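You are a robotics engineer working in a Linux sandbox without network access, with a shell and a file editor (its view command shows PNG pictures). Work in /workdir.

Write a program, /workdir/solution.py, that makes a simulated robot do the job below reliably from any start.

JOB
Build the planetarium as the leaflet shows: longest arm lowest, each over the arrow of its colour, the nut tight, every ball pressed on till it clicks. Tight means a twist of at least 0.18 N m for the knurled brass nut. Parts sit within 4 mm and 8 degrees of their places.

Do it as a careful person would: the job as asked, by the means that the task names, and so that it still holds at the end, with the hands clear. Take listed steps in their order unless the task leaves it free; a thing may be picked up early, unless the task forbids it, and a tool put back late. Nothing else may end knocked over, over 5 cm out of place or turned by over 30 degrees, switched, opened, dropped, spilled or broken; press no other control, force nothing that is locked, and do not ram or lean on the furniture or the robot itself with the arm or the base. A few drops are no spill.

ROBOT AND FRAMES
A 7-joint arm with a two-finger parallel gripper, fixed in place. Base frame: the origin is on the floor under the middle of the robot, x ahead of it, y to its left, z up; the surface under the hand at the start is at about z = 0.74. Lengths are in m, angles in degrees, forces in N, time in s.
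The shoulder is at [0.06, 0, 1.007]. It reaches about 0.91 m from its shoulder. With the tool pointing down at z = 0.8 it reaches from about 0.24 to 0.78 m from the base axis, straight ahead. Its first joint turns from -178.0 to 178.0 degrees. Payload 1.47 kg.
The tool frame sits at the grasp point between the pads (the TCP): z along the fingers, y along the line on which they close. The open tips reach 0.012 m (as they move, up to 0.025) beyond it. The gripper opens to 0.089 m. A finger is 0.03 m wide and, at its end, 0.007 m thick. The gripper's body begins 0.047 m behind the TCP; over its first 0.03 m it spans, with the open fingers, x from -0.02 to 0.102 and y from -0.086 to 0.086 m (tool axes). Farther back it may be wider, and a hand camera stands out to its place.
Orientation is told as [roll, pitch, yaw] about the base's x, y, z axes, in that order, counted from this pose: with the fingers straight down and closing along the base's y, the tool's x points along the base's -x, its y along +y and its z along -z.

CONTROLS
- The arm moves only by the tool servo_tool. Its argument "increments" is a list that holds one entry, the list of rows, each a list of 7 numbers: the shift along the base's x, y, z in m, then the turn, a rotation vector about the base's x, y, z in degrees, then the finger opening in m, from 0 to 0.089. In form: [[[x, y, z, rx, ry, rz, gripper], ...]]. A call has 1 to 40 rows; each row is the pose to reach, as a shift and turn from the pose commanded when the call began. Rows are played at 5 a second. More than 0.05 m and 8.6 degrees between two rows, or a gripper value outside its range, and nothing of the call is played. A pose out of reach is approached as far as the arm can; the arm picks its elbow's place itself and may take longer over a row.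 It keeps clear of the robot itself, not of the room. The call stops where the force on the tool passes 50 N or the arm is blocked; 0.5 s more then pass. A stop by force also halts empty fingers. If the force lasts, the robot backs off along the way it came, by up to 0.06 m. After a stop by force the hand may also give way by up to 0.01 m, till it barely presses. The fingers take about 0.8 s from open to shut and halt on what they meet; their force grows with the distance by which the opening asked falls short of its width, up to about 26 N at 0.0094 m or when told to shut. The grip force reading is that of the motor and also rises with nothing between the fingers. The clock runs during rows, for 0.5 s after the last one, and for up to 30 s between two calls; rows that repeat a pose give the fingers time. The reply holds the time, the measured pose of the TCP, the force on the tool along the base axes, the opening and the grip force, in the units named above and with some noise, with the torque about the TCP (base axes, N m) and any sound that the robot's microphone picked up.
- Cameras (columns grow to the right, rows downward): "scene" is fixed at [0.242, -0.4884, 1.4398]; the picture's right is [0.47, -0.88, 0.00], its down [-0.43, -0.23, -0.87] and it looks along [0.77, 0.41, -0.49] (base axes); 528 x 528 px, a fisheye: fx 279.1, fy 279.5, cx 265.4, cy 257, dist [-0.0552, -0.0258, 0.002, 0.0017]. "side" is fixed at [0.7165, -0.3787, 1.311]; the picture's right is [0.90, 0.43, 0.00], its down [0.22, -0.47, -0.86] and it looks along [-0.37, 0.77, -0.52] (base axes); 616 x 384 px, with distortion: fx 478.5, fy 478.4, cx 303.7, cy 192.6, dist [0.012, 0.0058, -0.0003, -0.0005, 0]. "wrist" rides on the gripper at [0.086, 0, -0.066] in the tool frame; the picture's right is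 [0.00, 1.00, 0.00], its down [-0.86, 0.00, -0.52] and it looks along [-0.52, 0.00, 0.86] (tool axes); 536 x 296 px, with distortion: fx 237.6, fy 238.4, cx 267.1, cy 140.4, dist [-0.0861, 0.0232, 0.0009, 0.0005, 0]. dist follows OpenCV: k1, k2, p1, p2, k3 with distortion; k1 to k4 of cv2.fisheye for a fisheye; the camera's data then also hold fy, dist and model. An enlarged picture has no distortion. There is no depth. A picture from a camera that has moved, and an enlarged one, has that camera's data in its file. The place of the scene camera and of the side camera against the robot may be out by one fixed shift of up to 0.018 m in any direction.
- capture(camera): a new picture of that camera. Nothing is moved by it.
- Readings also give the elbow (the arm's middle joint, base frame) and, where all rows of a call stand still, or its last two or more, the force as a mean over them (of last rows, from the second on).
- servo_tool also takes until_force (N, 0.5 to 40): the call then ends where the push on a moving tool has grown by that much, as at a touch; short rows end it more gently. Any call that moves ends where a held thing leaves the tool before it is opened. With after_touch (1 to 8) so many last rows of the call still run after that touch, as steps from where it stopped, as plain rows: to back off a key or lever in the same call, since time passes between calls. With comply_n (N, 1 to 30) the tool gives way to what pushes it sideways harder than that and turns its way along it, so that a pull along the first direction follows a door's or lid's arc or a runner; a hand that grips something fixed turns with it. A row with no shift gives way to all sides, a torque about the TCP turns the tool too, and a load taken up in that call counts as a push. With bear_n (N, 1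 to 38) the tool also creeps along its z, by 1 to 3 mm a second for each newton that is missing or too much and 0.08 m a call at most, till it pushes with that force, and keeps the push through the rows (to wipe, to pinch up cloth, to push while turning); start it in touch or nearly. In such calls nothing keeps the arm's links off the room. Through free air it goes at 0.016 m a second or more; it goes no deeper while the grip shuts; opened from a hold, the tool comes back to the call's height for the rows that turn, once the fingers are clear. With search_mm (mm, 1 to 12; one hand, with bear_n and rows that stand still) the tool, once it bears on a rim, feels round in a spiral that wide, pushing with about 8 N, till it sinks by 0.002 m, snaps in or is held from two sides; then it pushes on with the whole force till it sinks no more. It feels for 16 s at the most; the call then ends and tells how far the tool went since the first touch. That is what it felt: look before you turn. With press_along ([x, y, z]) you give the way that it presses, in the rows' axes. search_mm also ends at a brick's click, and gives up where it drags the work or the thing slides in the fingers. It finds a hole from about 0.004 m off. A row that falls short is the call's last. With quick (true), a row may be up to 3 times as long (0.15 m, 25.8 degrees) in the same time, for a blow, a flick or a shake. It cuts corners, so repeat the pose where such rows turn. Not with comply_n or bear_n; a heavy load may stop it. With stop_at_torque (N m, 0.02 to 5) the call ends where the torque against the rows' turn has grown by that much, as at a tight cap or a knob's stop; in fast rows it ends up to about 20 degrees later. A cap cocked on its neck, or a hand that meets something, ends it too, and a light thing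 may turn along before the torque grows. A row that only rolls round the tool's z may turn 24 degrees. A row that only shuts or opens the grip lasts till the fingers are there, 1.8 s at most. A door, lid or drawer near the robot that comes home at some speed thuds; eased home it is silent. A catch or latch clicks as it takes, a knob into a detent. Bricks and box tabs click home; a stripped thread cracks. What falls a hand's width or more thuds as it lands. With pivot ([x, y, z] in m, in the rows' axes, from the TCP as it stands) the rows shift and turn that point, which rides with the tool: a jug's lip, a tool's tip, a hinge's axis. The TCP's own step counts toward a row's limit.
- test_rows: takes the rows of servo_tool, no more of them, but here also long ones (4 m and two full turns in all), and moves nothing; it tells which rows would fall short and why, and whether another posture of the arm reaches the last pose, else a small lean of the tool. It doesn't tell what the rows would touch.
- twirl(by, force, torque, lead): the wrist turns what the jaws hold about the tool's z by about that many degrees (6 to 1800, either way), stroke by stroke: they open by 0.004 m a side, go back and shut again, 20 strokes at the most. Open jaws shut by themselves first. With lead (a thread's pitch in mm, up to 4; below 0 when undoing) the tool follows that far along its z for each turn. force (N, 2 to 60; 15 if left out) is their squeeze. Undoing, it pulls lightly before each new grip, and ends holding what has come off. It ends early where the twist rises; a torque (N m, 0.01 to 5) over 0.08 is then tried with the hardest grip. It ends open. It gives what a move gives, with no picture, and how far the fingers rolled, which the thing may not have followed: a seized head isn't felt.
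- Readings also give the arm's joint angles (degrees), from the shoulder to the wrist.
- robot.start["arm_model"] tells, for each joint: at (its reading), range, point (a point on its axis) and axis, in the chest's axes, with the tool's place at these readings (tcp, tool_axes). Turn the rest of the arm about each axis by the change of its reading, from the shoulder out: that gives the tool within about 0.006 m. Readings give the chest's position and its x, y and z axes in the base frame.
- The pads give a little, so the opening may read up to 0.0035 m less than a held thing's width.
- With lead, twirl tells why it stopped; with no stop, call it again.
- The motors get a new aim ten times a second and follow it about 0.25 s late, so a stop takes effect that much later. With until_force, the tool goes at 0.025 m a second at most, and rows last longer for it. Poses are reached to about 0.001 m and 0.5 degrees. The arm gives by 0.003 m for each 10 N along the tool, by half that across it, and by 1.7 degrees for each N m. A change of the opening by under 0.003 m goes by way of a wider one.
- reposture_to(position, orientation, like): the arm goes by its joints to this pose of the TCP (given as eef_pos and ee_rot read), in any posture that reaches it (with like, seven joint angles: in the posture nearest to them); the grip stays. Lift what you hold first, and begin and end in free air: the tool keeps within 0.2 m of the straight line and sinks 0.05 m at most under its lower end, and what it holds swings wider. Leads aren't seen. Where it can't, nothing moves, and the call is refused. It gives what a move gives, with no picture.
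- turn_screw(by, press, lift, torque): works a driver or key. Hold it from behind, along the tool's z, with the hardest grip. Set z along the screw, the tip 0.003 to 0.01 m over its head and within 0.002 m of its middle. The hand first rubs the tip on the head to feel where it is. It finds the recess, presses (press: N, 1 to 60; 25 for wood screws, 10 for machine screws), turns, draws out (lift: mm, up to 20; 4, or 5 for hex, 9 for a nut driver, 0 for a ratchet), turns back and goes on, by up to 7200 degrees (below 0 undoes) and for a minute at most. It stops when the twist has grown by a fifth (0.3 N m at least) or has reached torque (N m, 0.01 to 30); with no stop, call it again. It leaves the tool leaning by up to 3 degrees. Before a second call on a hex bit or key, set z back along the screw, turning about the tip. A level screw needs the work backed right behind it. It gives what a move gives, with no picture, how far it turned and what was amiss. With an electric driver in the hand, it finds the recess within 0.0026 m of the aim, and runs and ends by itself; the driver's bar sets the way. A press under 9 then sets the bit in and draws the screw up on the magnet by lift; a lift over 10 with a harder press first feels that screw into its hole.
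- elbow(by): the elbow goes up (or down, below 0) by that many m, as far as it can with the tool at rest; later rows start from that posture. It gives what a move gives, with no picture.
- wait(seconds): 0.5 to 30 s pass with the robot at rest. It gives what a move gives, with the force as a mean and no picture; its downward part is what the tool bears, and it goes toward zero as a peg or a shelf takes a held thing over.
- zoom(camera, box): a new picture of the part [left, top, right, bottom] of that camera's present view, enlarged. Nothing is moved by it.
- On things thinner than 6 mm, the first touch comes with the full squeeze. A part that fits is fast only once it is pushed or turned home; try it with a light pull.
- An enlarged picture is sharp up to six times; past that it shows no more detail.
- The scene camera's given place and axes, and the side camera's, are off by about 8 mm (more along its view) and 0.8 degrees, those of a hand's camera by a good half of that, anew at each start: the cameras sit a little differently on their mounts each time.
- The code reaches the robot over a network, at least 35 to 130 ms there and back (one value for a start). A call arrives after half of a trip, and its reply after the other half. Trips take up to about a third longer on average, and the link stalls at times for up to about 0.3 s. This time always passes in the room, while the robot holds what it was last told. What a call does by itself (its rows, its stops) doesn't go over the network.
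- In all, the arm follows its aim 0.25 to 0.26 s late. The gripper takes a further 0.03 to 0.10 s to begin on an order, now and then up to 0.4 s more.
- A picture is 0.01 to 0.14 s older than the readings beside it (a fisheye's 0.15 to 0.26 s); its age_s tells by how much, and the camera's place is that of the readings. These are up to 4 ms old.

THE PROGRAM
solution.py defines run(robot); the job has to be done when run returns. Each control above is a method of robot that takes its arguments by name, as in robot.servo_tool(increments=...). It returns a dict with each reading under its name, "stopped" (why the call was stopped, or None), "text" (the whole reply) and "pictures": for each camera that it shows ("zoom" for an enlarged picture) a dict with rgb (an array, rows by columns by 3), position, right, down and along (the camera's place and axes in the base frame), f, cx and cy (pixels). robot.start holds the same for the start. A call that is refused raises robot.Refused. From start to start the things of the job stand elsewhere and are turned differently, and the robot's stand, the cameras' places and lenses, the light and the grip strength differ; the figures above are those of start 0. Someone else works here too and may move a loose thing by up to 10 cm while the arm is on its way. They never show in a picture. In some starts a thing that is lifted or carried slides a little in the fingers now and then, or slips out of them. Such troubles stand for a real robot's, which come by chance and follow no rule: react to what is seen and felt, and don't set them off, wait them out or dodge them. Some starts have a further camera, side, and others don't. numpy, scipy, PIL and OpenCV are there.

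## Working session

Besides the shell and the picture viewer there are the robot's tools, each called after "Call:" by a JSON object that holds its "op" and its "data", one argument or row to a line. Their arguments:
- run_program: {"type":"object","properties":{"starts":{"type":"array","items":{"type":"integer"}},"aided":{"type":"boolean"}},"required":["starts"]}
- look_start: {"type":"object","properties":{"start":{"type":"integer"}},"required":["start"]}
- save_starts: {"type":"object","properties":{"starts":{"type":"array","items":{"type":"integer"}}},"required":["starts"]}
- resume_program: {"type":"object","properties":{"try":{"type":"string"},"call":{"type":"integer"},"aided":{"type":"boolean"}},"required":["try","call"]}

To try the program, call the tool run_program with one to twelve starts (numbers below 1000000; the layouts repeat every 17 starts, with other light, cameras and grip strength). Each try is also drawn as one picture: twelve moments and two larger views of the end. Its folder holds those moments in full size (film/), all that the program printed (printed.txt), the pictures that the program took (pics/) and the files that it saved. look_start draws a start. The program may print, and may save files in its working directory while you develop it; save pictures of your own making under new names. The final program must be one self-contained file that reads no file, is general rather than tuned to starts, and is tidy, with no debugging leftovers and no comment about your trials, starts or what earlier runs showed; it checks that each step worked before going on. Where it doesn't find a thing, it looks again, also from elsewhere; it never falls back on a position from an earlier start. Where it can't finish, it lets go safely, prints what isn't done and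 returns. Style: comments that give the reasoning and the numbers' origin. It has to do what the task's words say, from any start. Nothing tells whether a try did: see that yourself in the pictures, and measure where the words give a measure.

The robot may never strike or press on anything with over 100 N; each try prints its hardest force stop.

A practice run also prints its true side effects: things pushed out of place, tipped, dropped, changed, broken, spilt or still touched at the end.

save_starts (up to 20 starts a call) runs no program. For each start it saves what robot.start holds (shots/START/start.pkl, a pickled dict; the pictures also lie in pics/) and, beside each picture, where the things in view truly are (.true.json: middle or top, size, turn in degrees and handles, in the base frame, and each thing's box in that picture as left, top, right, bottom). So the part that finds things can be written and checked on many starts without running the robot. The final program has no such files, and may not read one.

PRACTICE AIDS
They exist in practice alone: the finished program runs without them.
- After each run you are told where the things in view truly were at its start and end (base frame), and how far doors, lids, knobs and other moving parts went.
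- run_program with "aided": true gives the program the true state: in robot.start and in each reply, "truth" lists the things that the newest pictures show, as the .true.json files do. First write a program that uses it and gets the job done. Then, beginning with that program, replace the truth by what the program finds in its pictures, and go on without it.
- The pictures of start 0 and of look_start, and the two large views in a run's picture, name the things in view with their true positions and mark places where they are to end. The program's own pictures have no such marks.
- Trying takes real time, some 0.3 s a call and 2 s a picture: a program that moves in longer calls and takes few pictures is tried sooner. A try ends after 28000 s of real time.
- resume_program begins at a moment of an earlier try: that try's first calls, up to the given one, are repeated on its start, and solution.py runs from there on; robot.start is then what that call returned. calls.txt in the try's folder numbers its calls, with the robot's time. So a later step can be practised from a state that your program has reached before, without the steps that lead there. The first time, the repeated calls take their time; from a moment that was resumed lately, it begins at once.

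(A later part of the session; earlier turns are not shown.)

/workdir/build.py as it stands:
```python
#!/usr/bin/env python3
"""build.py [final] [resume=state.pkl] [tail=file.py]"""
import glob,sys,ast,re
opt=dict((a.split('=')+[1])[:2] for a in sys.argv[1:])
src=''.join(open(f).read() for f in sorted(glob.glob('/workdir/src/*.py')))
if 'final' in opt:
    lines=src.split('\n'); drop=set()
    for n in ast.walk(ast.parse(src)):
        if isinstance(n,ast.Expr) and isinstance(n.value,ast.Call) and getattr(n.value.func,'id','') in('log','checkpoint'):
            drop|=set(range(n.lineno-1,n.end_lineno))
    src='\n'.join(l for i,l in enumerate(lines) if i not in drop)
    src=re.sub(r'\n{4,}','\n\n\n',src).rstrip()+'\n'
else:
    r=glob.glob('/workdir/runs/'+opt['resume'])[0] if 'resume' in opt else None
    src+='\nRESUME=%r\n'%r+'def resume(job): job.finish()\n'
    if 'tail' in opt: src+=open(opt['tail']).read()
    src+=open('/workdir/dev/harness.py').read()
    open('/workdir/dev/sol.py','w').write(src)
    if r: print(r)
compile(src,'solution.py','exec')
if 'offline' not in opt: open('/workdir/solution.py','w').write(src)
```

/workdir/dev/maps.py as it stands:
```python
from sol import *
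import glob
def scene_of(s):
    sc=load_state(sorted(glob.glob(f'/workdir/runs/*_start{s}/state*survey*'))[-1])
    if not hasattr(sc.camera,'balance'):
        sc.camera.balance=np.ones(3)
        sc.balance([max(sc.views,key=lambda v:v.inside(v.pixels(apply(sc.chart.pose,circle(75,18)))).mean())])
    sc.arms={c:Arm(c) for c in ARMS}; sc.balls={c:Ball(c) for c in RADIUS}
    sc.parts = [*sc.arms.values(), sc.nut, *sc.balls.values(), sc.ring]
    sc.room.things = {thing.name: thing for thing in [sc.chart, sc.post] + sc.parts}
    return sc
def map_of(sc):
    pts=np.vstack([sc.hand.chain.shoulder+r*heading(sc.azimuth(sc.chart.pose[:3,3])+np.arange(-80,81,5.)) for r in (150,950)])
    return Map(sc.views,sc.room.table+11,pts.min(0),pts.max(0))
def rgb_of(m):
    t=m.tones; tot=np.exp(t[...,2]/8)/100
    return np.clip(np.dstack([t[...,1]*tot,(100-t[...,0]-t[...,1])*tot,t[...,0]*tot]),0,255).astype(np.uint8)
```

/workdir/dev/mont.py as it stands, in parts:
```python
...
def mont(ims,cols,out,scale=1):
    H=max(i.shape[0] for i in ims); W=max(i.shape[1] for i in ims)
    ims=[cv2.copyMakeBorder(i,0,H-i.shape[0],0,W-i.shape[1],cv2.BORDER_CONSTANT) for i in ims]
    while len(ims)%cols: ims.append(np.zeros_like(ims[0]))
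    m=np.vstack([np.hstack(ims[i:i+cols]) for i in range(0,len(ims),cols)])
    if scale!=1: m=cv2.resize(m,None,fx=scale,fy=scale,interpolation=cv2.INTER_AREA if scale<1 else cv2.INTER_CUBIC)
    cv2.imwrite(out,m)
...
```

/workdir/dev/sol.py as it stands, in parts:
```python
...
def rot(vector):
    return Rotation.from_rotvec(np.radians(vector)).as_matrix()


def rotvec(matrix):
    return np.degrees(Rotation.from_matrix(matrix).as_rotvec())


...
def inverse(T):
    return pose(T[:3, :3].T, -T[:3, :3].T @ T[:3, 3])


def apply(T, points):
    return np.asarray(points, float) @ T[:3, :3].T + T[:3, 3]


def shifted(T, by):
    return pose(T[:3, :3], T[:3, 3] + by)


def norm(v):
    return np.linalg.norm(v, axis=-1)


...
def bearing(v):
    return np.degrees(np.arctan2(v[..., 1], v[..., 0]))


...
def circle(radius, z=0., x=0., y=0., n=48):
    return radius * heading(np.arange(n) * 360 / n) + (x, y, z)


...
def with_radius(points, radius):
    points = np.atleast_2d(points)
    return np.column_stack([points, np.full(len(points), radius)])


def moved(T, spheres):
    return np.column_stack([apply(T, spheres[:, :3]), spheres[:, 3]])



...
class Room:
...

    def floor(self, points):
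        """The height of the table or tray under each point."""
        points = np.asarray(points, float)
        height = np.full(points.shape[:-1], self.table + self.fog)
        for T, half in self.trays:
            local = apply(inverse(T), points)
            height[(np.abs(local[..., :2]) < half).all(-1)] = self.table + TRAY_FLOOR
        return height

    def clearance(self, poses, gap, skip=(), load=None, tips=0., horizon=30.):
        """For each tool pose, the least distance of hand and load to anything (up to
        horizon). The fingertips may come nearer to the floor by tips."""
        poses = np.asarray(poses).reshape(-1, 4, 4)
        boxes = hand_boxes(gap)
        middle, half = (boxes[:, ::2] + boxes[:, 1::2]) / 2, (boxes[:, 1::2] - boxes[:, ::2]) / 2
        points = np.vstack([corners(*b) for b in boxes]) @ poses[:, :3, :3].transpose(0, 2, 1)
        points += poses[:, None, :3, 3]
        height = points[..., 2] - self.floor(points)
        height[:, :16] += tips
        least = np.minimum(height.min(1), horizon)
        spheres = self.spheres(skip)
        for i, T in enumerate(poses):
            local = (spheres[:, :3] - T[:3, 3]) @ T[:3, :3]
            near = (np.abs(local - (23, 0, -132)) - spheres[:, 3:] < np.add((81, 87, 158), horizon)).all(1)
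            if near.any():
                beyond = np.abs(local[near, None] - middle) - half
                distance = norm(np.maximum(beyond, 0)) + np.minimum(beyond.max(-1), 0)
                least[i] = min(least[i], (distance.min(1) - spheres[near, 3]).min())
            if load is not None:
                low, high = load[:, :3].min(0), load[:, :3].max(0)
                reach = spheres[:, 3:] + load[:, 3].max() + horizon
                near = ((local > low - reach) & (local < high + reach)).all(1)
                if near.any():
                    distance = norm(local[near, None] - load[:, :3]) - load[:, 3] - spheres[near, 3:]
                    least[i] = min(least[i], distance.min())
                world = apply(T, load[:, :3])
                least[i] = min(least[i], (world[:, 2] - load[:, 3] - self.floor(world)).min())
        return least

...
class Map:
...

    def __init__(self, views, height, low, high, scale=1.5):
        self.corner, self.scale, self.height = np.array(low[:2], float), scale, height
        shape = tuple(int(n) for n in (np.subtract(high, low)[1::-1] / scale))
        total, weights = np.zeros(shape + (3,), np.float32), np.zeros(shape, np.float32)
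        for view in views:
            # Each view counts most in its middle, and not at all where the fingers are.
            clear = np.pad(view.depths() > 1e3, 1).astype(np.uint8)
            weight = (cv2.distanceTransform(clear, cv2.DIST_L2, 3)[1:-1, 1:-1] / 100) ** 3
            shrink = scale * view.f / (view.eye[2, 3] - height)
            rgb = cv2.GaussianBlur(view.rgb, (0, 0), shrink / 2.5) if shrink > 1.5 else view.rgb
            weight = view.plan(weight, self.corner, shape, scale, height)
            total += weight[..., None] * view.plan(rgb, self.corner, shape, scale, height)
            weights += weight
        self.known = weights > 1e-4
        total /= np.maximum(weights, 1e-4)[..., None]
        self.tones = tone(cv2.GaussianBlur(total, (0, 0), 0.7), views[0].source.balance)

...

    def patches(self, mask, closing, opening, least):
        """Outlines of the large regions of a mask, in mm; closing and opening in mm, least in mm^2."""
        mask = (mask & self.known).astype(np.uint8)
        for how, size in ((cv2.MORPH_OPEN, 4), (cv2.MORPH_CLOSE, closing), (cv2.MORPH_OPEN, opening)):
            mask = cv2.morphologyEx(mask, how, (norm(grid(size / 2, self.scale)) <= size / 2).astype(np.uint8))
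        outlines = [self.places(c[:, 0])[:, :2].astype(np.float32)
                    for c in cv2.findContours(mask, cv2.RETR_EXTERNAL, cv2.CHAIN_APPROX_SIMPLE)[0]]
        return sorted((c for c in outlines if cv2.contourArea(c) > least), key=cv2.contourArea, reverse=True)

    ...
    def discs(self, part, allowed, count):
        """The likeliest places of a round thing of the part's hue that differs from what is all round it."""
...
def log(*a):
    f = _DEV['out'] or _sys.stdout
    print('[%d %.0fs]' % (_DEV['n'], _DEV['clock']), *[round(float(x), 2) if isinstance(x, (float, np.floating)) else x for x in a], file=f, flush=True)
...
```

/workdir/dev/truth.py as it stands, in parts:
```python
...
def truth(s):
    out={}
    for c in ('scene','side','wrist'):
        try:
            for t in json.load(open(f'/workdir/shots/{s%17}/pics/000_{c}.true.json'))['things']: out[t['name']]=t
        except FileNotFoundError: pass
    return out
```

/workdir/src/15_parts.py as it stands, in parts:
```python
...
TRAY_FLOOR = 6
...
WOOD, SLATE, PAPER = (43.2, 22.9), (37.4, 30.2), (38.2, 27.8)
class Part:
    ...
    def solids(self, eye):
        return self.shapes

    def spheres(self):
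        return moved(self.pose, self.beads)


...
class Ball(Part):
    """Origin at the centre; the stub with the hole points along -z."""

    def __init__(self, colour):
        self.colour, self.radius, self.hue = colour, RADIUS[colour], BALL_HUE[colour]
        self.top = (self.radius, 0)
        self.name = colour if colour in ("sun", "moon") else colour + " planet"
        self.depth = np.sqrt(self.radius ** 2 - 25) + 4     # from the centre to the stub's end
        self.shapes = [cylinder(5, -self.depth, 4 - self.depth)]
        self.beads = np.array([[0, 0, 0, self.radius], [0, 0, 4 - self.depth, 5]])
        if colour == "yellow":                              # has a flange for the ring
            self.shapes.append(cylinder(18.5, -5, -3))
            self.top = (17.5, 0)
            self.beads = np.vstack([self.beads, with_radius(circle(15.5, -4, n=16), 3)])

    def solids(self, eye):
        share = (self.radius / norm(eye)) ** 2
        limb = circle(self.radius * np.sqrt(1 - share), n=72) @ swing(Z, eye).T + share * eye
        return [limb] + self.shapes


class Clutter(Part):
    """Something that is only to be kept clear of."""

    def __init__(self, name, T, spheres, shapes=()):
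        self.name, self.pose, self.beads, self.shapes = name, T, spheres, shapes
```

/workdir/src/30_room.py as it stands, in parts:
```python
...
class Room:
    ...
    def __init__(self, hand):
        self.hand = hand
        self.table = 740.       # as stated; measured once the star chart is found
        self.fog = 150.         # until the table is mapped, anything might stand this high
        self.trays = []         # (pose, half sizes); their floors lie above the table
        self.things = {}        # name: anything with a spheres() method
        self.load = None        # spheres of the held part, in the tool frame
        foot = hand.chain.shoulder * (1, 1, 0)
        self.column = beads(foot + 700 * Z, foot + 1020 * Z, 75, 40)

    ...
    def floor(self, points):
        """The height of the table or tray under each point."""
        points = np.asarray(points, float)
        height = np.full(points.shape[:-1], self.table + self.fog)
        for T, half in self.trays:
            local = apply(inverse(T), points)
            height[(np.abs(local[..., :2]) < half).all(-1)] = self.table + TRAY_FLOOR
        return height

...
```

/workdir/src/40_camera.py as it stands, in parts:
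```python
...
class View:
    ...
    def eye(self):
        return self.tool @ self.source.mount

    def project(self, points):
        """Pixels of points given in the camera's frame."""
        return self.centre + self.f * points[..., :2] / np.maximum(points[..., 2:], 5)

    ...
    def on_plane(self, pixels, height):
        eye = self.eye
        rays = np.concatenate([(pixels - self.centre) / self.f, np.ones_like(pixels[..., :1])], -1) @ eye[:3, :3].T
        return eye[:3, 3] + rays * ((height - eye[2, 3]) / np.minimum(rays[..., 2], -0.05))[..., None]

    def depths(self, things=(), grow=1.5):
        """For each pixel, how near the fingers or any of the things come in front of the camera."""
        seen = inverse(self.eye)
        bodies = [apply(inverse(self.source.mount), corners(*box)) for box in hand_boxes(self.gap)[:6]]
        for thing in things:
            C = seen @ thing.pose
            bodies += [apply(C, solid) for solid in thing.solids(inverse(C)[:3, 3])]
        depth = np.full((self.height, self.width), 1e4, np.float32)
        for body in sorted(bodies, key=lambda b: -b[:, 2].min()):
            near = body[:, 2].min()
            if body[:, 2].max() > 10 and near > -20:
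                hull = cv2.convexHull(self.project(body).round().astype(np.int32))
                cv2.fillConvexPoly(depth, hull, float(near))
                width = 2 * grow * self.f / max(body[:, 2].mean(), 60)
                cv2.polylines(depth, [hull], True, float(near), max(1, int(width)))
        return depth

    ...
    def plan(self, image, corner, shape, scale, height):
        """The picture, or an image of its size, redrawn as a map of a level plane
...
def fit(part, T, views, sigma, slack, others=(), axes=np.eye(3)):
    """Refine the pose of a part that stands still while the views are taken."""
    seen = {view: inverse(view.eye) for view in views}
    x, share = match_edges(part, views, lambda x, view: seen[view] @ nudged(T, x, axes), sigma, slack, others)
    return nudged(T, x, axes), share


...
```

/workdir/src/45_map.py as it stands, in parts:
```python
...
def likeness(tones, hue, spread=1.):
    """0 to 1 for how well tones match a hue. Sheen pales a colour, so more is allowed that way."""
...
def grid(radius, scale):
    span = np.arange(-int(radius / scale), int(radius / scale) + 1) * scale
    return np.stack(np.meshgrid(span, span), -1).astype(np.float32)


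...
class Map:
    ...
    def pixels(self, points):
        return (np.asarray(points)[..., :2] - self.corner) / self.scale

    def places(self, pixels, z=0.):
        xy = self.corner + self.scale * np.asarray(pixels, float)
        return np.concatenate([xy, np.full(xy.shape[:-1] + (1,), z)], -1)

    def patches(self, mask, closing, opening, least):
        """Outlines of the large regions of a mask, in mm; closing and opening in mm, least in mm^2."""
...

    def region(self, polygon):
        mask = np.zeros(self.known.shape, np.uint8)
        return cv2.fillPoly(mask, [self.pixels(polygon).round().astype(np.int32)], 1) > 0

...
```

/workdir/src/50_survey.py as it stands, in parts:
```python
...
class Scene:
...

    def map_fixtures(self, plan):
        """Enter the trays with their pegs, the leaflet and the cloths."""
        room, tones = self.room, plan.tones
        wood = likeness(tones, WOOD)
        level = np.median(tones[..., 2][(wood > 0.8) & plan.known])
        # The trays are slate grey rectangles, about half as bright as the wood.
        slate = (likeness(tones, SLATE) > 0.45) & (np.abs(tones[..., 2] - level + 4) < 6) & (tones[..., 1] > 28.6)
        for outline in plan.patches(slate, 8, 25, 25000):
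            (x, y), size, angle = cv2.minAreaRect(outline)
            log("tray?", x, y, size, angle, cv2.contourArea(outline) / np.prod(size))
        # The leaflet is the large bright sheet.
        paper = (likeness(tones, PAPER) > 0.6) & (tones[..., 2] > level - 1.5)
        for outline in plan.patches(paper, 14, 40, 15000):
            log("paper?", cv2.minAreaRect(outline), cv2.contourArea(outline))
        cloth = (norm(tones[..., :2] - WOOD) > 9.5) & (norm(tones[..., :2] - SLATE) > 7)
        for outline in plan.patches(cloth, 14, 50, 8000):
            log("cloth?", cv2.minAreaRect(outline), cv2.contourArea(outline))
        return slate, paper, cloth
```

View /workdir/v/a.png

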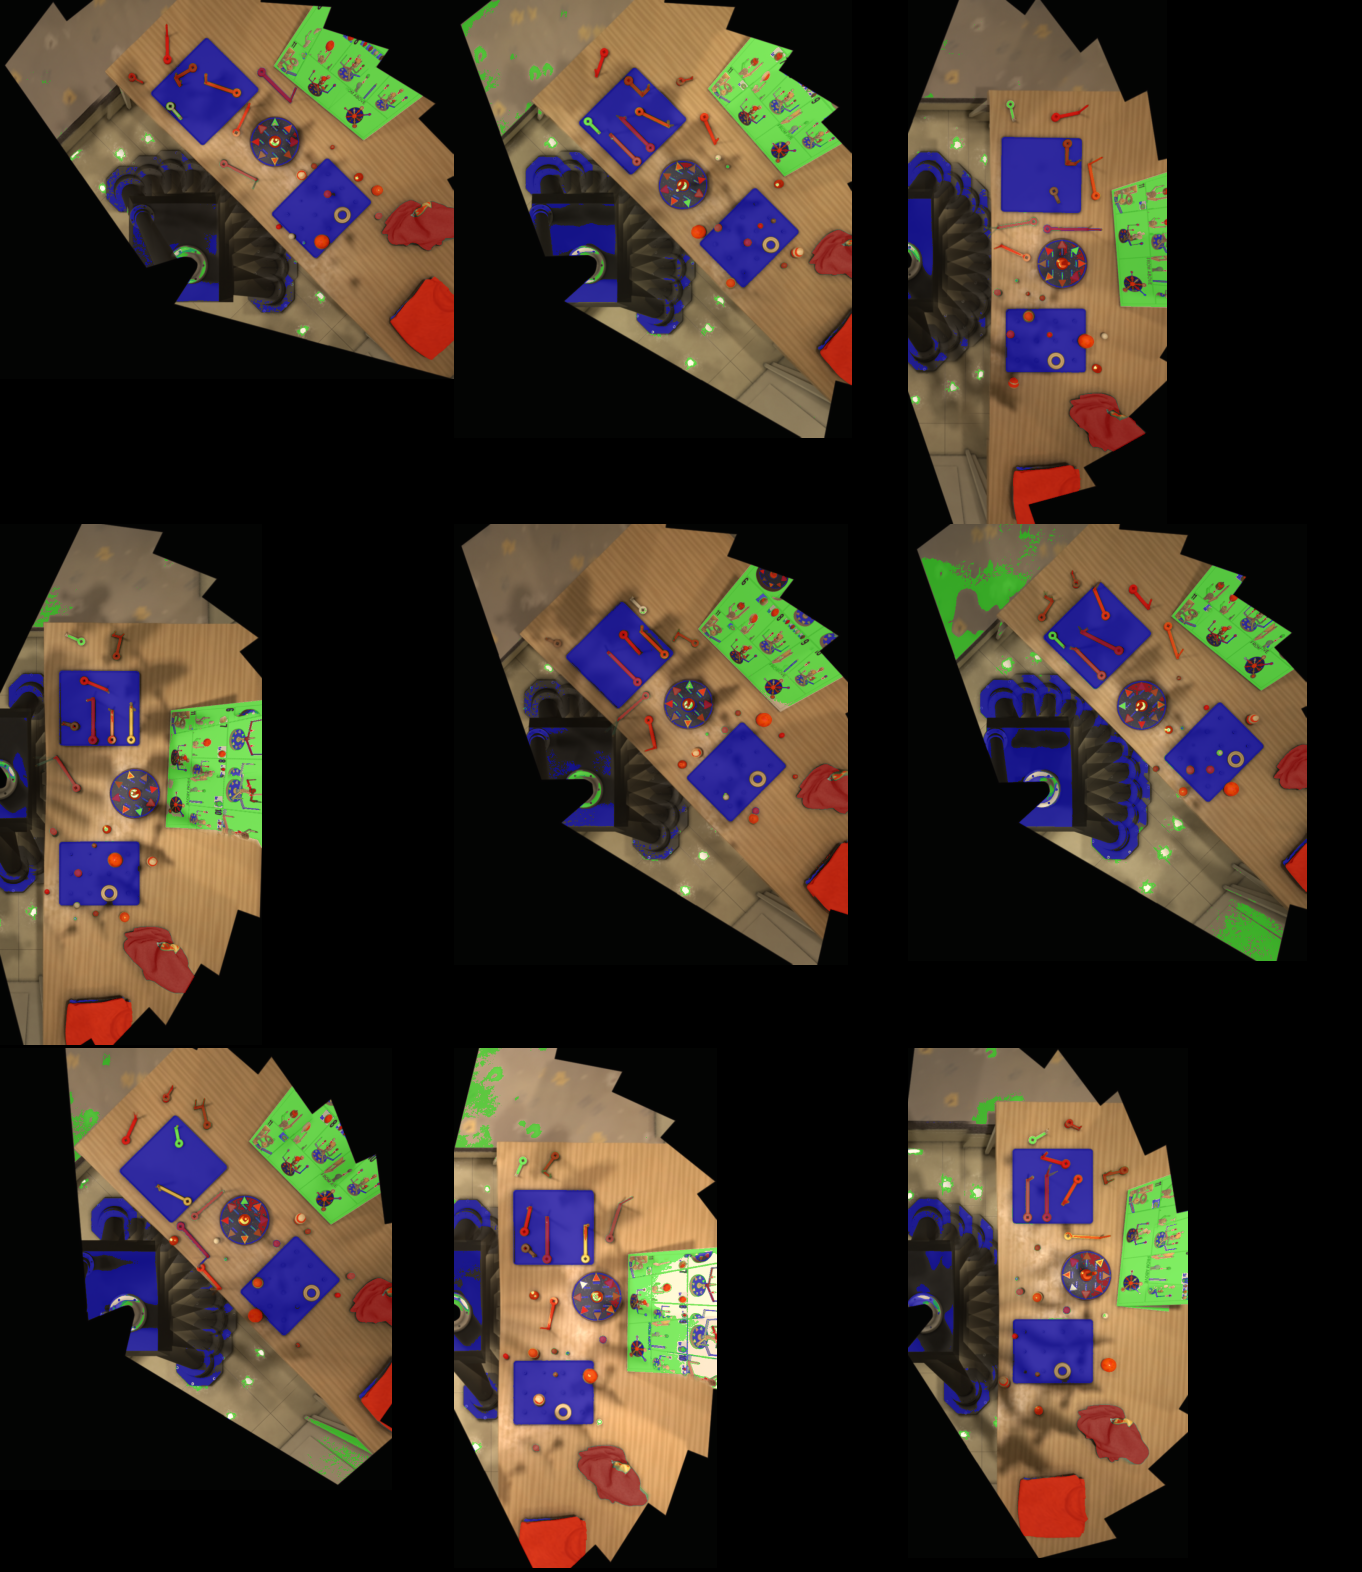

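```bash
cd /workdir; python3 - <<'E'
s=open('src/15_parts.py').read()
a=s.index("class Clutter")
s=s[:a]+'''class Tray(Part):
    """A shallow tray; origin on the table under its middle, x along its longer side."""

    def __init__(self, name, width, pegs):
        self.name, self.half = name, np.array([143, width / 2])
        x, y = self.half
        self.marks = [np.array([[-x, -y, 7], [x, -y, 7], [x, y, 7], [-x, y, 7]])]
        rim = self.marks[0] * ((x - 3) / x, (y - 3) / y, 1)
        self.beads = np.vstack([beads(a, b, 3.3, 4) for a, b in zip(rim, np.roll(rim, 1, 0))]
                               + [[(x, y, 10, 6.5), (x, y, 17, 2.5)] for x, y in pegs])


class Leaflet(Part):
    """Origin in the middle of its lower edge; it leans back along y."""
    name = "leaflet"
    slope = np.array([0, np.cos(np.radians(55)), np.sin(np.radians(55))])
    marks = (np.array([-205 * X, 205 * X, 205 * X + 300 * slope, -205 * X + 300 * slope]),)
    shapes = ()
    beads = with_radius(np.arange(-195, 196, 15)[:, None] * X + 12 * np.cross(slope, X), 15)
    beads = (beads + np.outer(np.arange(10, 311, 15), [*slope, 0])[:, None]).reshape(-1, 4)


class Cloth(Part):
    pose = np.eye(4)

    def __init__(self, name, spheres):
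        self.name, self.beads = name, spheres

'''
open('src/15_parts.py','w').write(s)
s=open('src/45_map.py').read()
s=s.replace('''    def region(self''','''    def rectangle(self, inside, outside, half, open_side=False):
        """The pose of the rectangle that best has the one mask in it and the other round it
        (but for its +y side, if that is open), and the mean agreement, up to 1."""
        coarse = 6.
        inside, outside = (cv2.resize((mask & self.known).astype(np.float32), None, None, self.scale / coarse,
                                      self.scale / coarse, cv2.INTER_AREA) for mask in (inside, outside))
        offsets = grid(norm(half) + 30, coarse)
        best = (0, None)
        for yaw in range(0, 360 if open_side else 180, 3):
            local = offsets @ rot(yaw * Z)[:2, :2].astype(np.float32)
            depth = (half - np.abs(local)).min(-1)
            within = ((depth > 0) & (depth < 50)).astype(np.float32)
            band = ((depth <= 0) & (depth > -20) & ~(open_side & (local[..., 1] > half[1]))).astype(np.float32)
            score = (cv2.filter2D(inside - outside / 2, -1, within / within.sum(), borderType=cv2.BORDER_CONSTANT)
                     + cv2.filter2D(outside - inside / 2, -1, band / band.sum(), borderType=cv2.BORDER_CONSTANT)) / 2
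            _, value, _, spot = cv2.minMaxLoc(score)
            if value > best[0]:
                best = value, pose(rot(yaw * Z), self.places((np.add(spot, 0.5) * coarse / self.scale) - 0.5))
        return best[::-1]

    def region(self''')
open('src/45_map.py','w').write(s)
s=open('src/50_survey.py').read()
a=s.index("    def map_fixtures")
s=s[:a]+'''    def map_fixtures(self, plan, views):
        """Enter the trays with their pegs, the leaflet and the cloths."""
        room, tones = self.room, plan.tones
        wood = likeness(tones, WOOD, 1.2) > 0.4
        light = tones[..., 2] - np.median(tones[..., 2][wood & plan.known])
        slate = (likeness(tones, SLATE, 1.2) > 0.45) & (light > -10) & (light < 1) & (tones[..., 1] > 28.2)
        paper = (tones[..., 0] < 40.5) & (light > -1.5) & ~slate
        pegs = [(x, y) for x in (-102, -34, 34, 102) for y in (-70, 0, 70)]
        for tray in (Tray("peg tray", 226, pegs), Tray("plain tray", 266, [])):
            T, agreement = plan.rectangle(slate, wood, tray.half)
            log(tray.name, agreement)
            if agreement > 0.6:
                tray.pose, share = fit(tray, shifted(T, room.table * Z), views, (8, 8, 0.01, 0.01, 0.01, 3), 8)
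                log(tray.pose[:3, 3], bearing(tray.pose[:3, 0]), share)
                room.things[tray.name] = tray
                room.trays.append(tray)
                slate &= ~plan.region(apply(tray.pose, tray.marks[0]))
        leaflet = Leaflet()
        T, agreement = plan.rectangle(paper, wood & ~paper, np.array([212, 55]), open_side=True)
        log("leaflet", agreement)
        if agreement > 0.5:
            T = shifted(T, room.table * Z - 55 * T[:3, 1])
            leaflet.pose, share = fit(leaflet, T, views, (10, 10, 0.01, 5, 0.01, 3), 12, axes=T[:3, :3])
            log(leaflet.pose[:3, 3], bearing(leaflet.pose[:3, 0]), rotvec(T[:3, :3].T @ leaflet.pose[:3, :3]), share)
            room.things[leaflet.name] = leaflet
        # Any other large coloured patch is taken for a heap of cloth, up to 50 mm high.
        coloured = (norm(tones[..., :2] - WOOD) > 9.5) & (norm(tones[..., :2] - SLATE) > 7)
        for k, outline in enumerate(plan.patches(coloured, 14, 50, 8000)):
            depth = cv2.distanceTransform(plan.region(outline).astype(np.uint8), cv2.DIST_L2, 3)[::10, ::10] * plan.scale
            rows, columns = np.nonzero(depth > 8)
            radii = np.minimum(depth[rows, columns], 25)
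            middles = plan.places(10 * np.column_stack([columns, rows]), room.table) + radii[:, None] * Z
            room.things[f"cloth {k}"] = Cloth(f"cloth {k}", np.column_stack([middles, radii]))

'''
open('src/50_survey.py','w').write(s)
s=open('src/30_room.py').read()
s=s.replace("        self.trays = []         # (pose, half sizes); their floors lie above the table","        self.trays = []")
s=s.replace("""        for T, half in self.trays:
            local = apply(inverse(T), points)
            height[(np.abs(local[..., :2]) < half).all(-1)] = self.table + TRAY_FLOOR
        return height""","""        for tray in self.trays:
            over = (np.abs(apply(inverse(tray.pose), points)[..., :2]) < tray.half - 3).all(-1)
            height = height + TRAY_FLOOR * over
        return height""")
open('src/30_room.py','w').write(s)
E
python3 build.py offline; cd dev; cat > t.py <<'E'
from maps import *
from mont import mont
import time
ims=[]
for s in (17,18,19,20,22,23,24,26,47):
    sc=scene_of(s); m=map_of(sc); t=time.time()
    sc.map_fixtures(m,sc.views); im=rgb_of(m); print(s,time.time()-t)
    L=sc.room.things['leaflet']
    for w in (200,205,210):
      for tl in (55,60,65):
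        sl=np.array([0,np.cos(np.radians(tl)),np.sin(np.radians(tl))]); L.marks=[np.array([-w*X,w*X,w*X+300*sl,-w*X+300*sl])]
        if s==22: T,sh=fit(L,L.pose,sc.views,(10,10,.01,5,.01,3),8,axes=L.pose[:3,:3]); print(w,tl,sh,tl+np.degrees(np.arcsin(T[2,1])))
    for n,t in sc.room.things.items():
        if t.pose is not None and s in(17,26):
            for b in t.spheres(): cv2.circle(im,tuple(int(a) for a in m.pixels(b).round()),int(b[3]/m.scale),(255,0,255),1)
    if s in(17,26): ims.append(im[::-1])
mont(ims,2,'../v/a.png')
E
python3 t.py | sed -E 's/(\.[0-9][0-9])[0-9]+/\1/g; s/\[0 0s\]//' | paste -sd' ' | fold -w 230
```

```text
 peg tray 0.85  [537.81 204.52 740.15] 45.0 0.7  plain tray 0.88  [121.76 621.49 740.15] 45.61 0.66  leaflet 0.78  [549.22 569.05 740.15] -39.52 [-0.57  0.   -0.52] 0.42 17 4.16  peg tray 0.86  [644.27  98.02 740.22] 44.6 0.65  pl
ain tray 0.87  [227.36 515.9  740.22] 44.87 0.6  leaflet 0.78  [655.05 457.44 740.22] -48.83 [-0.4   0.   -0.83] 0.48 18 4.43  peg tray 0.82  [ 575.6  -286.58  740.35] -0.07 0.66  plain tray 0.91  [559.77 304.24 740.35] -0.99 0.72
  leaflet 0.79  [832.88  42.33 740.35] -85.4 [18.04 -0.   -1.43] 0.61 19 3.85  peg tray 0.87  [ 425.57 -335.4   740.31] -0.23 0.68  plain tray 0.86  [425.69 254.5  740.31] 0.02 0.75  leaflet 0.8  [674.1   45.13 740.31] -92.72 [6.0
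4 0.   0.28] 0.98 20 4.57  peg tray 0.9  [607.86  61.73 740.55] 44.4 0.64  plain tray 0.88  [192.62 480.16 740.55] 44.53 0.69  leaflet 0.79  [645.7  404.57 740.55] -45.0 [ 0. -0. -0.] 0.46 22 4.97 200 55 0.48 55.01 200 60 0.42 60.
04 200 65 0.46 65.02 205 55 0.45 54.96 205 60 0.44 60.00 205 65 0.44 65.11 210 55 0.41 55.06 210 60 0.42 60.47 210 65 0.42 65.81  peg tray 0.85  [679.64 134.   740.46] 44.94 0.77  plain tray 0.88  [262.17 551.69 740.46] 44.88 0.91
  leaflet 0.78  [687.79 494.55 740.46] -39.35 [22.75  0.   -0.36] 0.84 23 5.03  peg tray 0.86  [644.92  98.22 740.74] 45.04 0.56  plain tray 0.91  [227.59 516.19 740.74] 44.97 0.79  leaflet 0.79  [663.29 454.02 740.74] -45.32 [-1.
96  0.   -0.32] 0.53 24 4.74  peg tray 0.83  [ 424.43 -285.38  740.5 ] -0.44 0.58  plain tray 0.84  [425.49 304.22 740.5 ] 0.19 0.65  leaflet 0.85  [692.28  -4.33 740.5 ] -90.52 [ 9.61 -0.   -0.53] 0.95 26 4.58  peg tray 0.85  [ 5
25.31 -135.56  740.51] 0.09 0.65  plain tray 0.88  [523.89 452.53 740.51] -0.38 0.73  leaflet 0.82  [778.44 230.39 740.51] -95.88 [5.43 0.   0.12] 0.78 47 4.98
```

View /workdir/v/a.png

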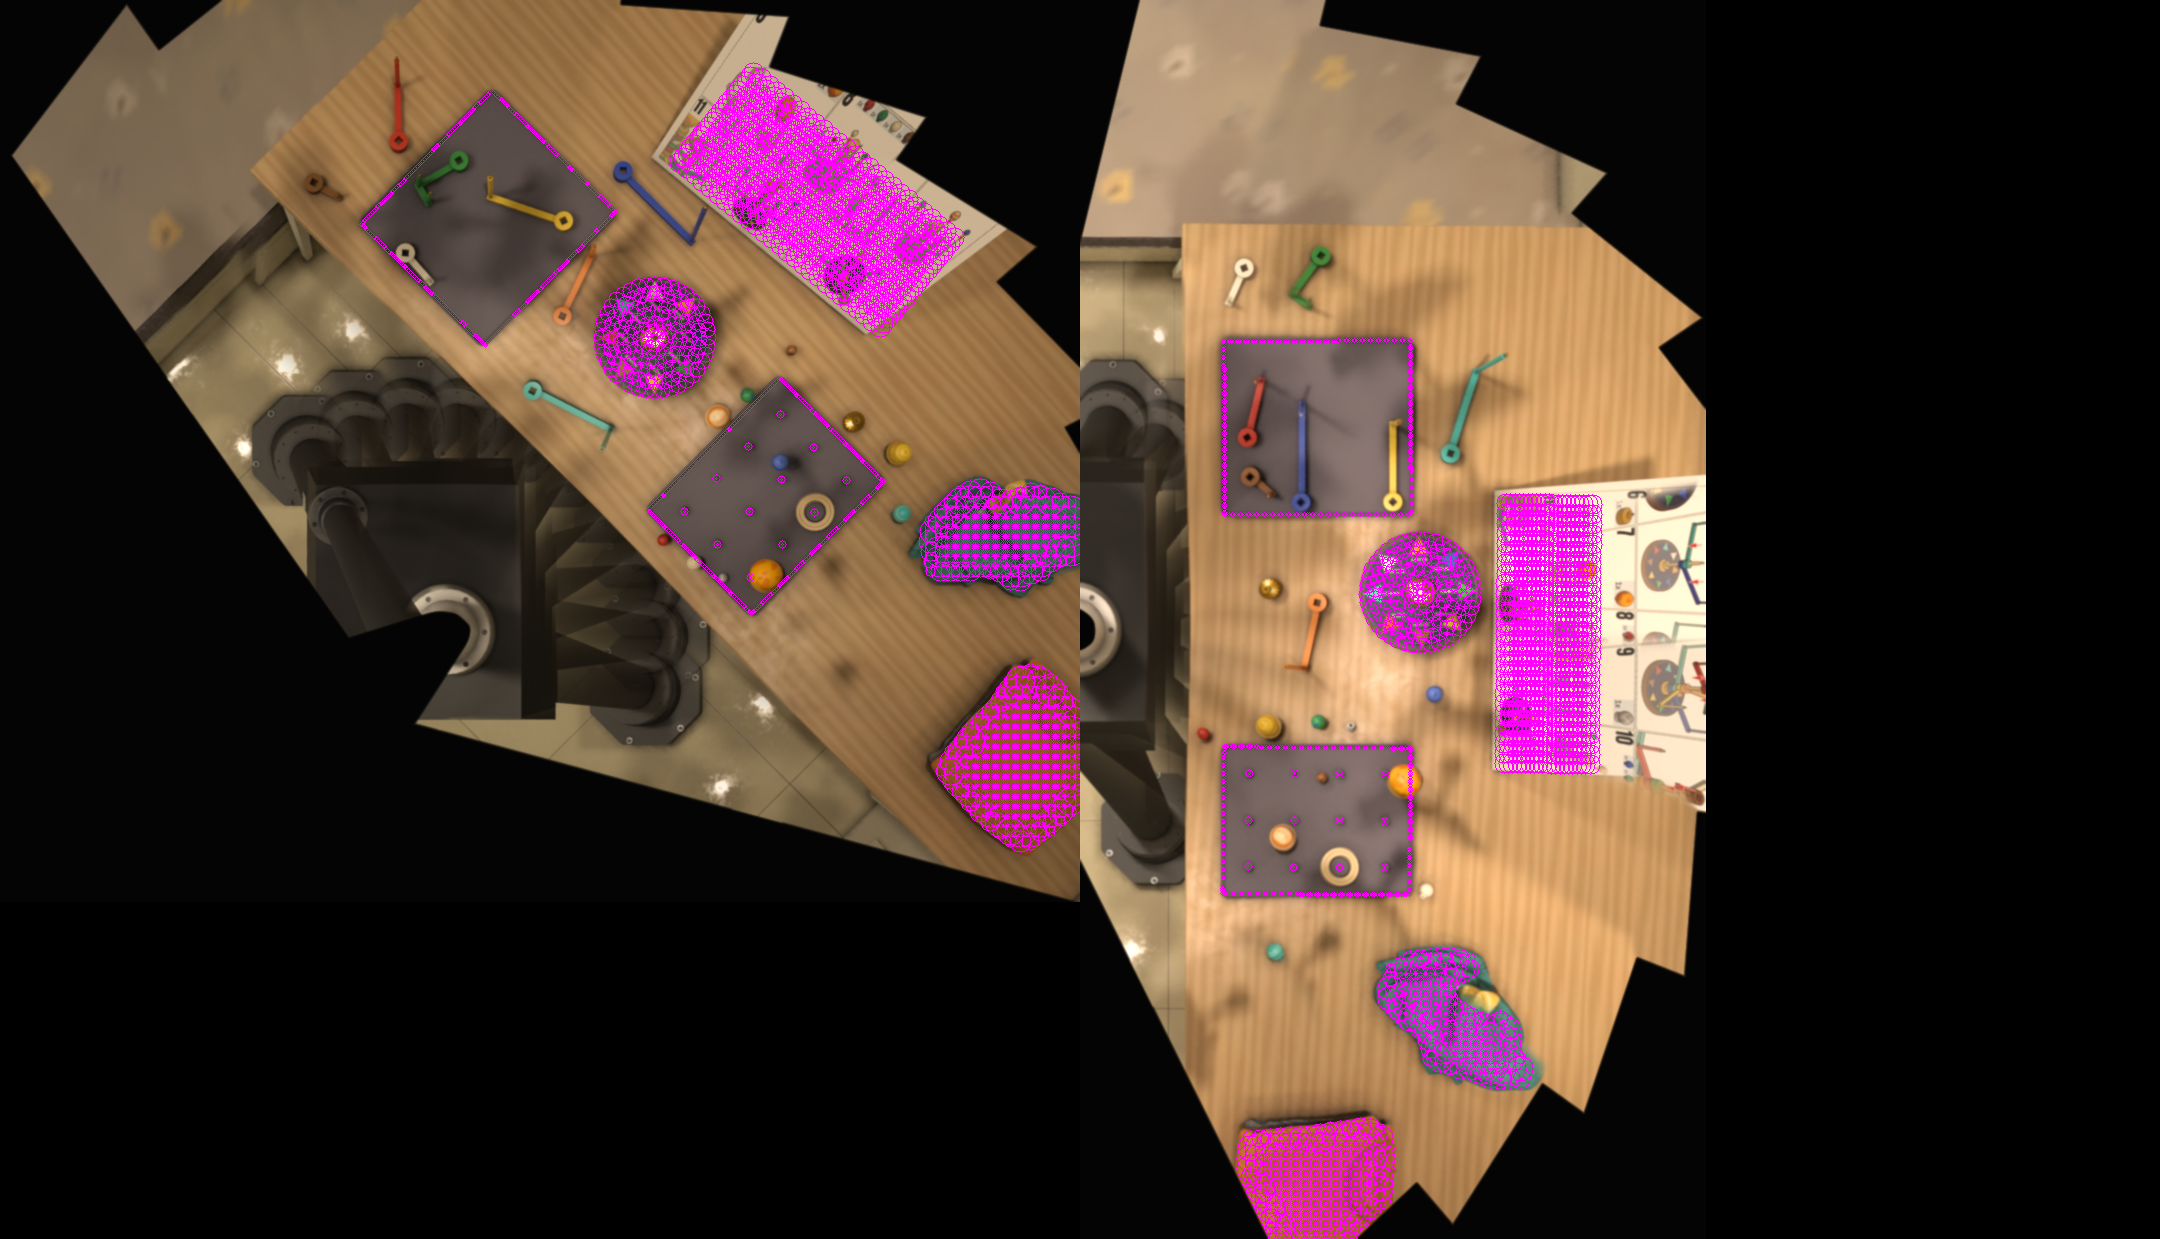

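```bash
cd /workdir/dev; cat > t.py <<'E'
from maps import *
import sol; sol.log=lambda *a:0
for s in (17,20,22,26):
    sc=scene_of(s); m=map_of(sc)
    sc.map_fixtures(m,sc.views)
    L=sc.room.things['leaflet']; T0=pose(rot(bearing(L.pose[:3,0])*Z),L.pose[:3,3]); R=[]
    vs=[v for v in sc.views if v.inside(v.pixels(apply(T0,[[-205,0,0],[205,0,0],[0,0,0],[-205,40,80],[205,40,80]]))).any()]
    for w in (202,206,210):
      for tl in (58,62,66,70,74,78):
        sl=np.array([0,np.cos(np.radians(tl)),np.sin(np.radians(tl))]); L.marks=[np.array([-w*X,w*X,w*X+300*sl,-w*X+300*sl])]
        T,sh=fit(L,T0,vs,(10,10,.01,.01,.01,3),14,axes=T0[:3,:3]); R.append((round(float(sh),2),w,tl))
    print(s,sorted(R)[::-1][:4])
    for t in sc.room.trays:
      R=[]; vs=[v for v in sc.views if v.inside(v.pixels(t.spheres()[:,:3])).any()]
      for dx,dy in((0,0),(-1,-1),(-2,-2),(-3,-3),(1,1)):
       for z in (4,8):
        x,y=t.half+(dx,dy); t.marks=[np.array([[-x, -y, z], [x, -y, z], [x, y, z], [-x, y, z]])]
        T,sh=fit(t,t.pose,vs,(8, 8, 0.01, 0.01, 0.01, 3),4); R.append((round(float(sh),2),dx,z,T[:2,3].round(1).tolist()))
      print(sorted(R)[::-1][:3])
E
python3 t.py
```

```text
17 [(0.77, 202, 62), (0.7, 202, 58), (0.64, 202, 66), (0.62, 202, 78)]
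[(0.9, 1, 8, [539.7, 205.0]), (0.82, -1, 8, [537.1, 205.1]), (0.76, 0, 8, [538.2, 204.5])]
[(0.95, 1, 8, [122.7, 622.4]), (0.85, -1, 8, [122.1, 620.4]), (0.74, 0, 4, [122.5, 621.2])]
20 [(0.91, 206, 58), (0.89, 210, 62), (0.89, 202, 58), (0.88, 206, 62)]
[(0.87, 1, 8, [426.8, -336.4]), (0.82, -1, 8, [425.0, -334.6]), (0.68, 0, 8, [425.9, -335.7])]
[(0.81, 1, 8, [426.5, 253.3]), (0.81, -1, 8, [424.7, 255.2]), (0.79, 0, 8, [425.8, 254.3])]
22 [(0.47, 202, 58), (0.46, 202, 78), (0.46, 202, 66), (0.45, 202, 74)]
[(0.89, 1, 8, [608.1, 61.3]), (0.83, -1, 8, [608.0, 63.7]), (0.83, -3, 8, [605.6, 63.3])]
[(0.91, 1, 8, [193.2, 480.8]), (0.81, -1, 8, [190.7, 480.8]), (0.8, 0, 8, [193.0, 480.2])]
26 [(0.92, 210, 62), (0.92, 206, 62), (0.91, 206, 58), (0.87, 210, 58)]
[(0.73, 1, 8, [426.0, -286.1]), (0.72, 1, 4, [424.3, -286.2]), (0.71, -3, 8, [423.3, -282.8])]
[(0.86, 1, 8, [425.8, 303.3]), (0.77, 0, 8, [425.6, 304.0]), (0.75, -2, 8, [423.0, 305.8])]
```

```bash
cd /workdir; python3 - <<'E'
s=open('src/15_parts.py').read()
a=s.index('    slope = np.array([0, np.cos'); b=s.index('class Cloth')
s=s[:a]+'''    slope = np.array([0, np.cos(np.radians(62)), np.sin(np.radians(62))])
    marks = (np.array([-205 * X, 205 * X, 205 * X + 300 * slope, -205 * X + 300 * slope]),)
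    beads = with_radius(np.arange(-210, 211, 15)[:, None] * X + 12 * np.cross(slope, X), 15)
    beads = (beads + np.outer(np.arange(10, 311, 15), [*slope, 0])[:, None]).reshape(-1, 4)

    def cover(self, eye):
        return [self.marks[0] * (1.06, 1, 1)]


'''+s[b:]
s=s.replace('''    def spheres(self):
        return moved(self.pose, self.beads)
''','''    def cover(self, eye):
        """What of it hides other things."""
        return self.solids(eye)

    def spheres(self):
        return moved(self.pose, self.beads)
''')
s=s.replace('''        return [limb] + self.shapes
''','''        return [limb] + self.shapes[0 if self.oriented else 1:]
''').replace('''    """Origin at the centre; the stub with the hole points along -z."""
''','''    """Origin at the centre; the stub with the hole points along -z, once that has been seen."""
    oriented = False
''')
s=s.replace("np.array([143, width / 2])","np.array([145, width / 2])").replace("[[-x, -y, 7], [x, -y, 7], [x, y, 7], [-x, y, 7]]","[[-x, -y, 8], [x, -y, 8], [x, y, 8], [-x, y, 8]]")
open('src/15_parts.py','w').write(s)
s=open('src/40_camera.py').read()
s=s.replace("for solid in thing.solids(inverse(C)[:3, 3])]","for solid in thing.cover(inverse(C)[:3, 3])]")
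s=s.replace('''            near = body[:, 2].min()
            if body[:, 2].max() > 10 and near > -20:
                hull = cv2.convexHull(self.project(body).round().astype(np.int32))
''','''            near, pixels = body[:, 2].min(), self.project(body)
            if body[:, 2].max() > 10 and (pixels.max(0) > 0).all() and (pixels.min(0) < (self.width, self.height)).all():
                hull = cv2.convexHull(pixels.round().astype(np.int32))
''')
open('src/40_camera.py','w').write(s)
s=open('src/45_map.py').read()
s=s.replace("def __init__(self, views, height, low, high, scale=1.5):","def __init__(self, views, height, low, high, hiding=(), scale=1.5):\n        self.views = views")
s=s.replace("not at all where the fingers are.","not at all where the table is hidden.").replace("np.pad(view.depths() > 1e3, 1)","np.pad(view.depths(hiding) > 1e3, 1)")
s=s.replace('''    def patches(self''','''    def witnesses(self, place):
        """The views that show a place on the map, the most squarely first."""
        point = np.array([*place[:2], self.height])
        margin = {view: np.minimum(view.pixels(point), (view.width, view.height) - view.pixels(point)).min()
                  for view in self.views}
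        return sorted((view for view in self.views if margin[view] > 0), key=margin.get, reverse=True)

    def patches(self''')
open('src/45_map.py','w').write(s)
s=open('src/50_survey.py').read()
s=s.replace('Tray("peg tray", 226, pegs), Tray("plain tray", 266, [])','Tray("peg tray", 230, pegs), Tray("plain tray", 270, [])')
s=s.replace("def map_fixtures(self, plan, views):","def map_fixtures(self, plan):").replace("room, tones = self.room, plan.tones","room, tones, views = self.room, plan.tones, plan.views")
s=s.replace("(10, 10, 0.01, 5, 0.01, 3), 12","(10, 10, 0.01, 0.01, 0.01, 3), 14")
s+='''    def lying(self, part, place, yaw=0.):
        """The pose of a part that rests at a place."""
        lift = part.radius + 1.5 if isinstance(part, Ball) else 10 * isinstance(part, Ring)
        return pose(rot(yaw * Z), (*place[:2], self.room.ground(place) + lift))

    def candidates(self, part, plan, allowed):
        """(merit, pose) for the places in a map where the part's edges can be fitted."""
        for place, inner in plan.discs(part, allowed, 7):
            yaw, beam = plan.beam(part, place) if isinstance(part, Arm) else (0, 1)
            views = plan.witnesses(place)[:2]
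            if beam < 0.3 or not views:
                continue
            # What stands higher than the map's plane is drawn shifted in it.
            height = self.lying(part, place)[2, 3] + part.top[1]
            place = views[0].on_plane(views[0].pixels(np.array([*place[:2], plan.height])), height)
            T, share = fit(part, self.lying(part, place, yaw), views, (4, 4, 2.5, 0.3, 0.3, 4), 4)
            log("   cand", part.name, T[:3, 3], share, beam, inner, likeness(inner, part.hue, 1.4))
            yield share * likeness(inner, part.hue, 1.4) ** 0.15, T

    def locate(self, parts, plan):
        """Give each of the parts its best place in the map, the surest first, no place twice."""
        places = plan.places(np.stack(np.meshgrid(*map(np.arange, plan.known.shape[::-1])), -1))
        allowed = (norm(places[..., :2] - self.chart.pose[:2, 3]) > 92) & (norm(places[..., :2]) > 170)
        for part in parts:
            part.pose, part.oriented = None, False
        found = [(merit, part, T) for part in parts for merit, T in self.candidates(part, plan, allowed)]
        for merit, part, T in sorted(found, key=lambda entry: -entry[0]):
            taken = self.room.spheres(skip=[tray.name for tray in self.room.trays])
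            middle = apply(T, part.top[1] / 2 * Z)
            if part.pose is None and merit > 0.5 and (norm(taken[:, :3] - middle) - taken[:, 3]).min() > 0.6 * part.top[0]:
                part.pose = T
                log("found", part.name, T[:3, 3], bearing(T[:3, 0]), merit)

'''
open('src/50_survey.py','w').write(s)
s=open('src/30_room.py').read()
s=s.replace('''    def floor(self, points):''','''    def ground(self, points):''').replace("self.table + self.fog)","self.table)")
s=s.replace("height = points[..., 2] - self.floor(points)","height = points[..., 2] - self.ground(points) - self.fog").replace("self.floor(world)","self.ground(world) - self.fog")
open('src/30_room.py','w').write(s)
E
python3 build.py offline; cd dev; python3 - <<'E'
s=open('maps.py').read()
s=s.replace("def map_of(sc):","def map_of(sc,hiding=()):").replace("pts.max(0))","pts.max(0),hiding)")
open('maps.py','w').write(s)
E
cat > det.py <<'E'
from maps import *
from truth import truth
import sol,sys,time
for s in map(int,sys.argv[1:]):
    L=[]; sol.log=lambda *a:L.append(a)
    sc=scene_of(s); t=time.time(); sc.map_fixtures(map_of(sc)); t1=time.time()-t
    m=map_of(sc,[sc.room.things['leaflet']]); sc.locate(sc.parts,m); T=truth(s); im=rgb_of(m)
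    print(s,'%.1f %.1fs'%(t1,time.time()-t),'fixtures',[round(float(a[-1]),2) for a in L[:6]])
    merit={a[1]:a[-1] for a in L if a[0]=='found'}; out=[]
    for p in sc.parts:
        t=T.get(p.name.replace(' arm',' planet arm').replace('ring','flat planet ring'))
        alt=max([a[3]*a[-1]**.15 for a in L if a[0]=='   cand' and a[1]==p.name and (p.pose is None or norm(a[2]-p.pose[:3,3])>8)],default=0)
        if p.pose is None: out.append('\n   MISSING %s %s\n'%(p.name,[a[2:] for a in L if a[0]=='   cand' and a[1]==p.name])); continue
        c=apply(p.pose,((p.length-9)/2,10*(p.colour=='green'),0)) if isinstance(p,Arm) else p.pose[:3,3]
        e='%.0f'%norm(c[:2]-1000*np.array(t['centre'][:2])) if t else '?'
        out.append('%s%s e%s %.2f/%.2f'%(p.name[:3],p.name.partition(' ')[2][:1].upper(),e,merit[p.name],alt))
        u=m.pixels(p.pose[:3,3]).round().astype(int); cv2.circle(im,tuple(map(int,u)),int(p.top[0]/m.scale+3),(255,0,255),1)
    im=im[::-1].copy()
    for p in sc.parts:
        if p.pose is not None: u=m.pixels(p.pose[:3,3]).round().astype(int); cv2.putText(im,p.name[:6],(int(u[0])+12,int(len(im)-u[1])-8),0,.4,(0,255,255),1)
    cv2.imwrite(f'../v/det{s}.png',im); print('  ',' | '.join(out))
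E
python3 det.py 17 18 19 20 22 23 24 26 47
```

```text
17 6.5 24.7s fixtures [0.87, 0.79, 0.89, 0.77, 0.78, 0.41]Traceback (most recent call last):
  File "/workdir/dev/det.py", line 9, in <module>
    merit={a[1]:a[-1] for a in L if a[0]=='found'}; out=[]
                                    ^^^^^^^^^^^^^
ValueError: The truth value of an array with more than one element is ambiguous. Use a.any() or a.all()
```

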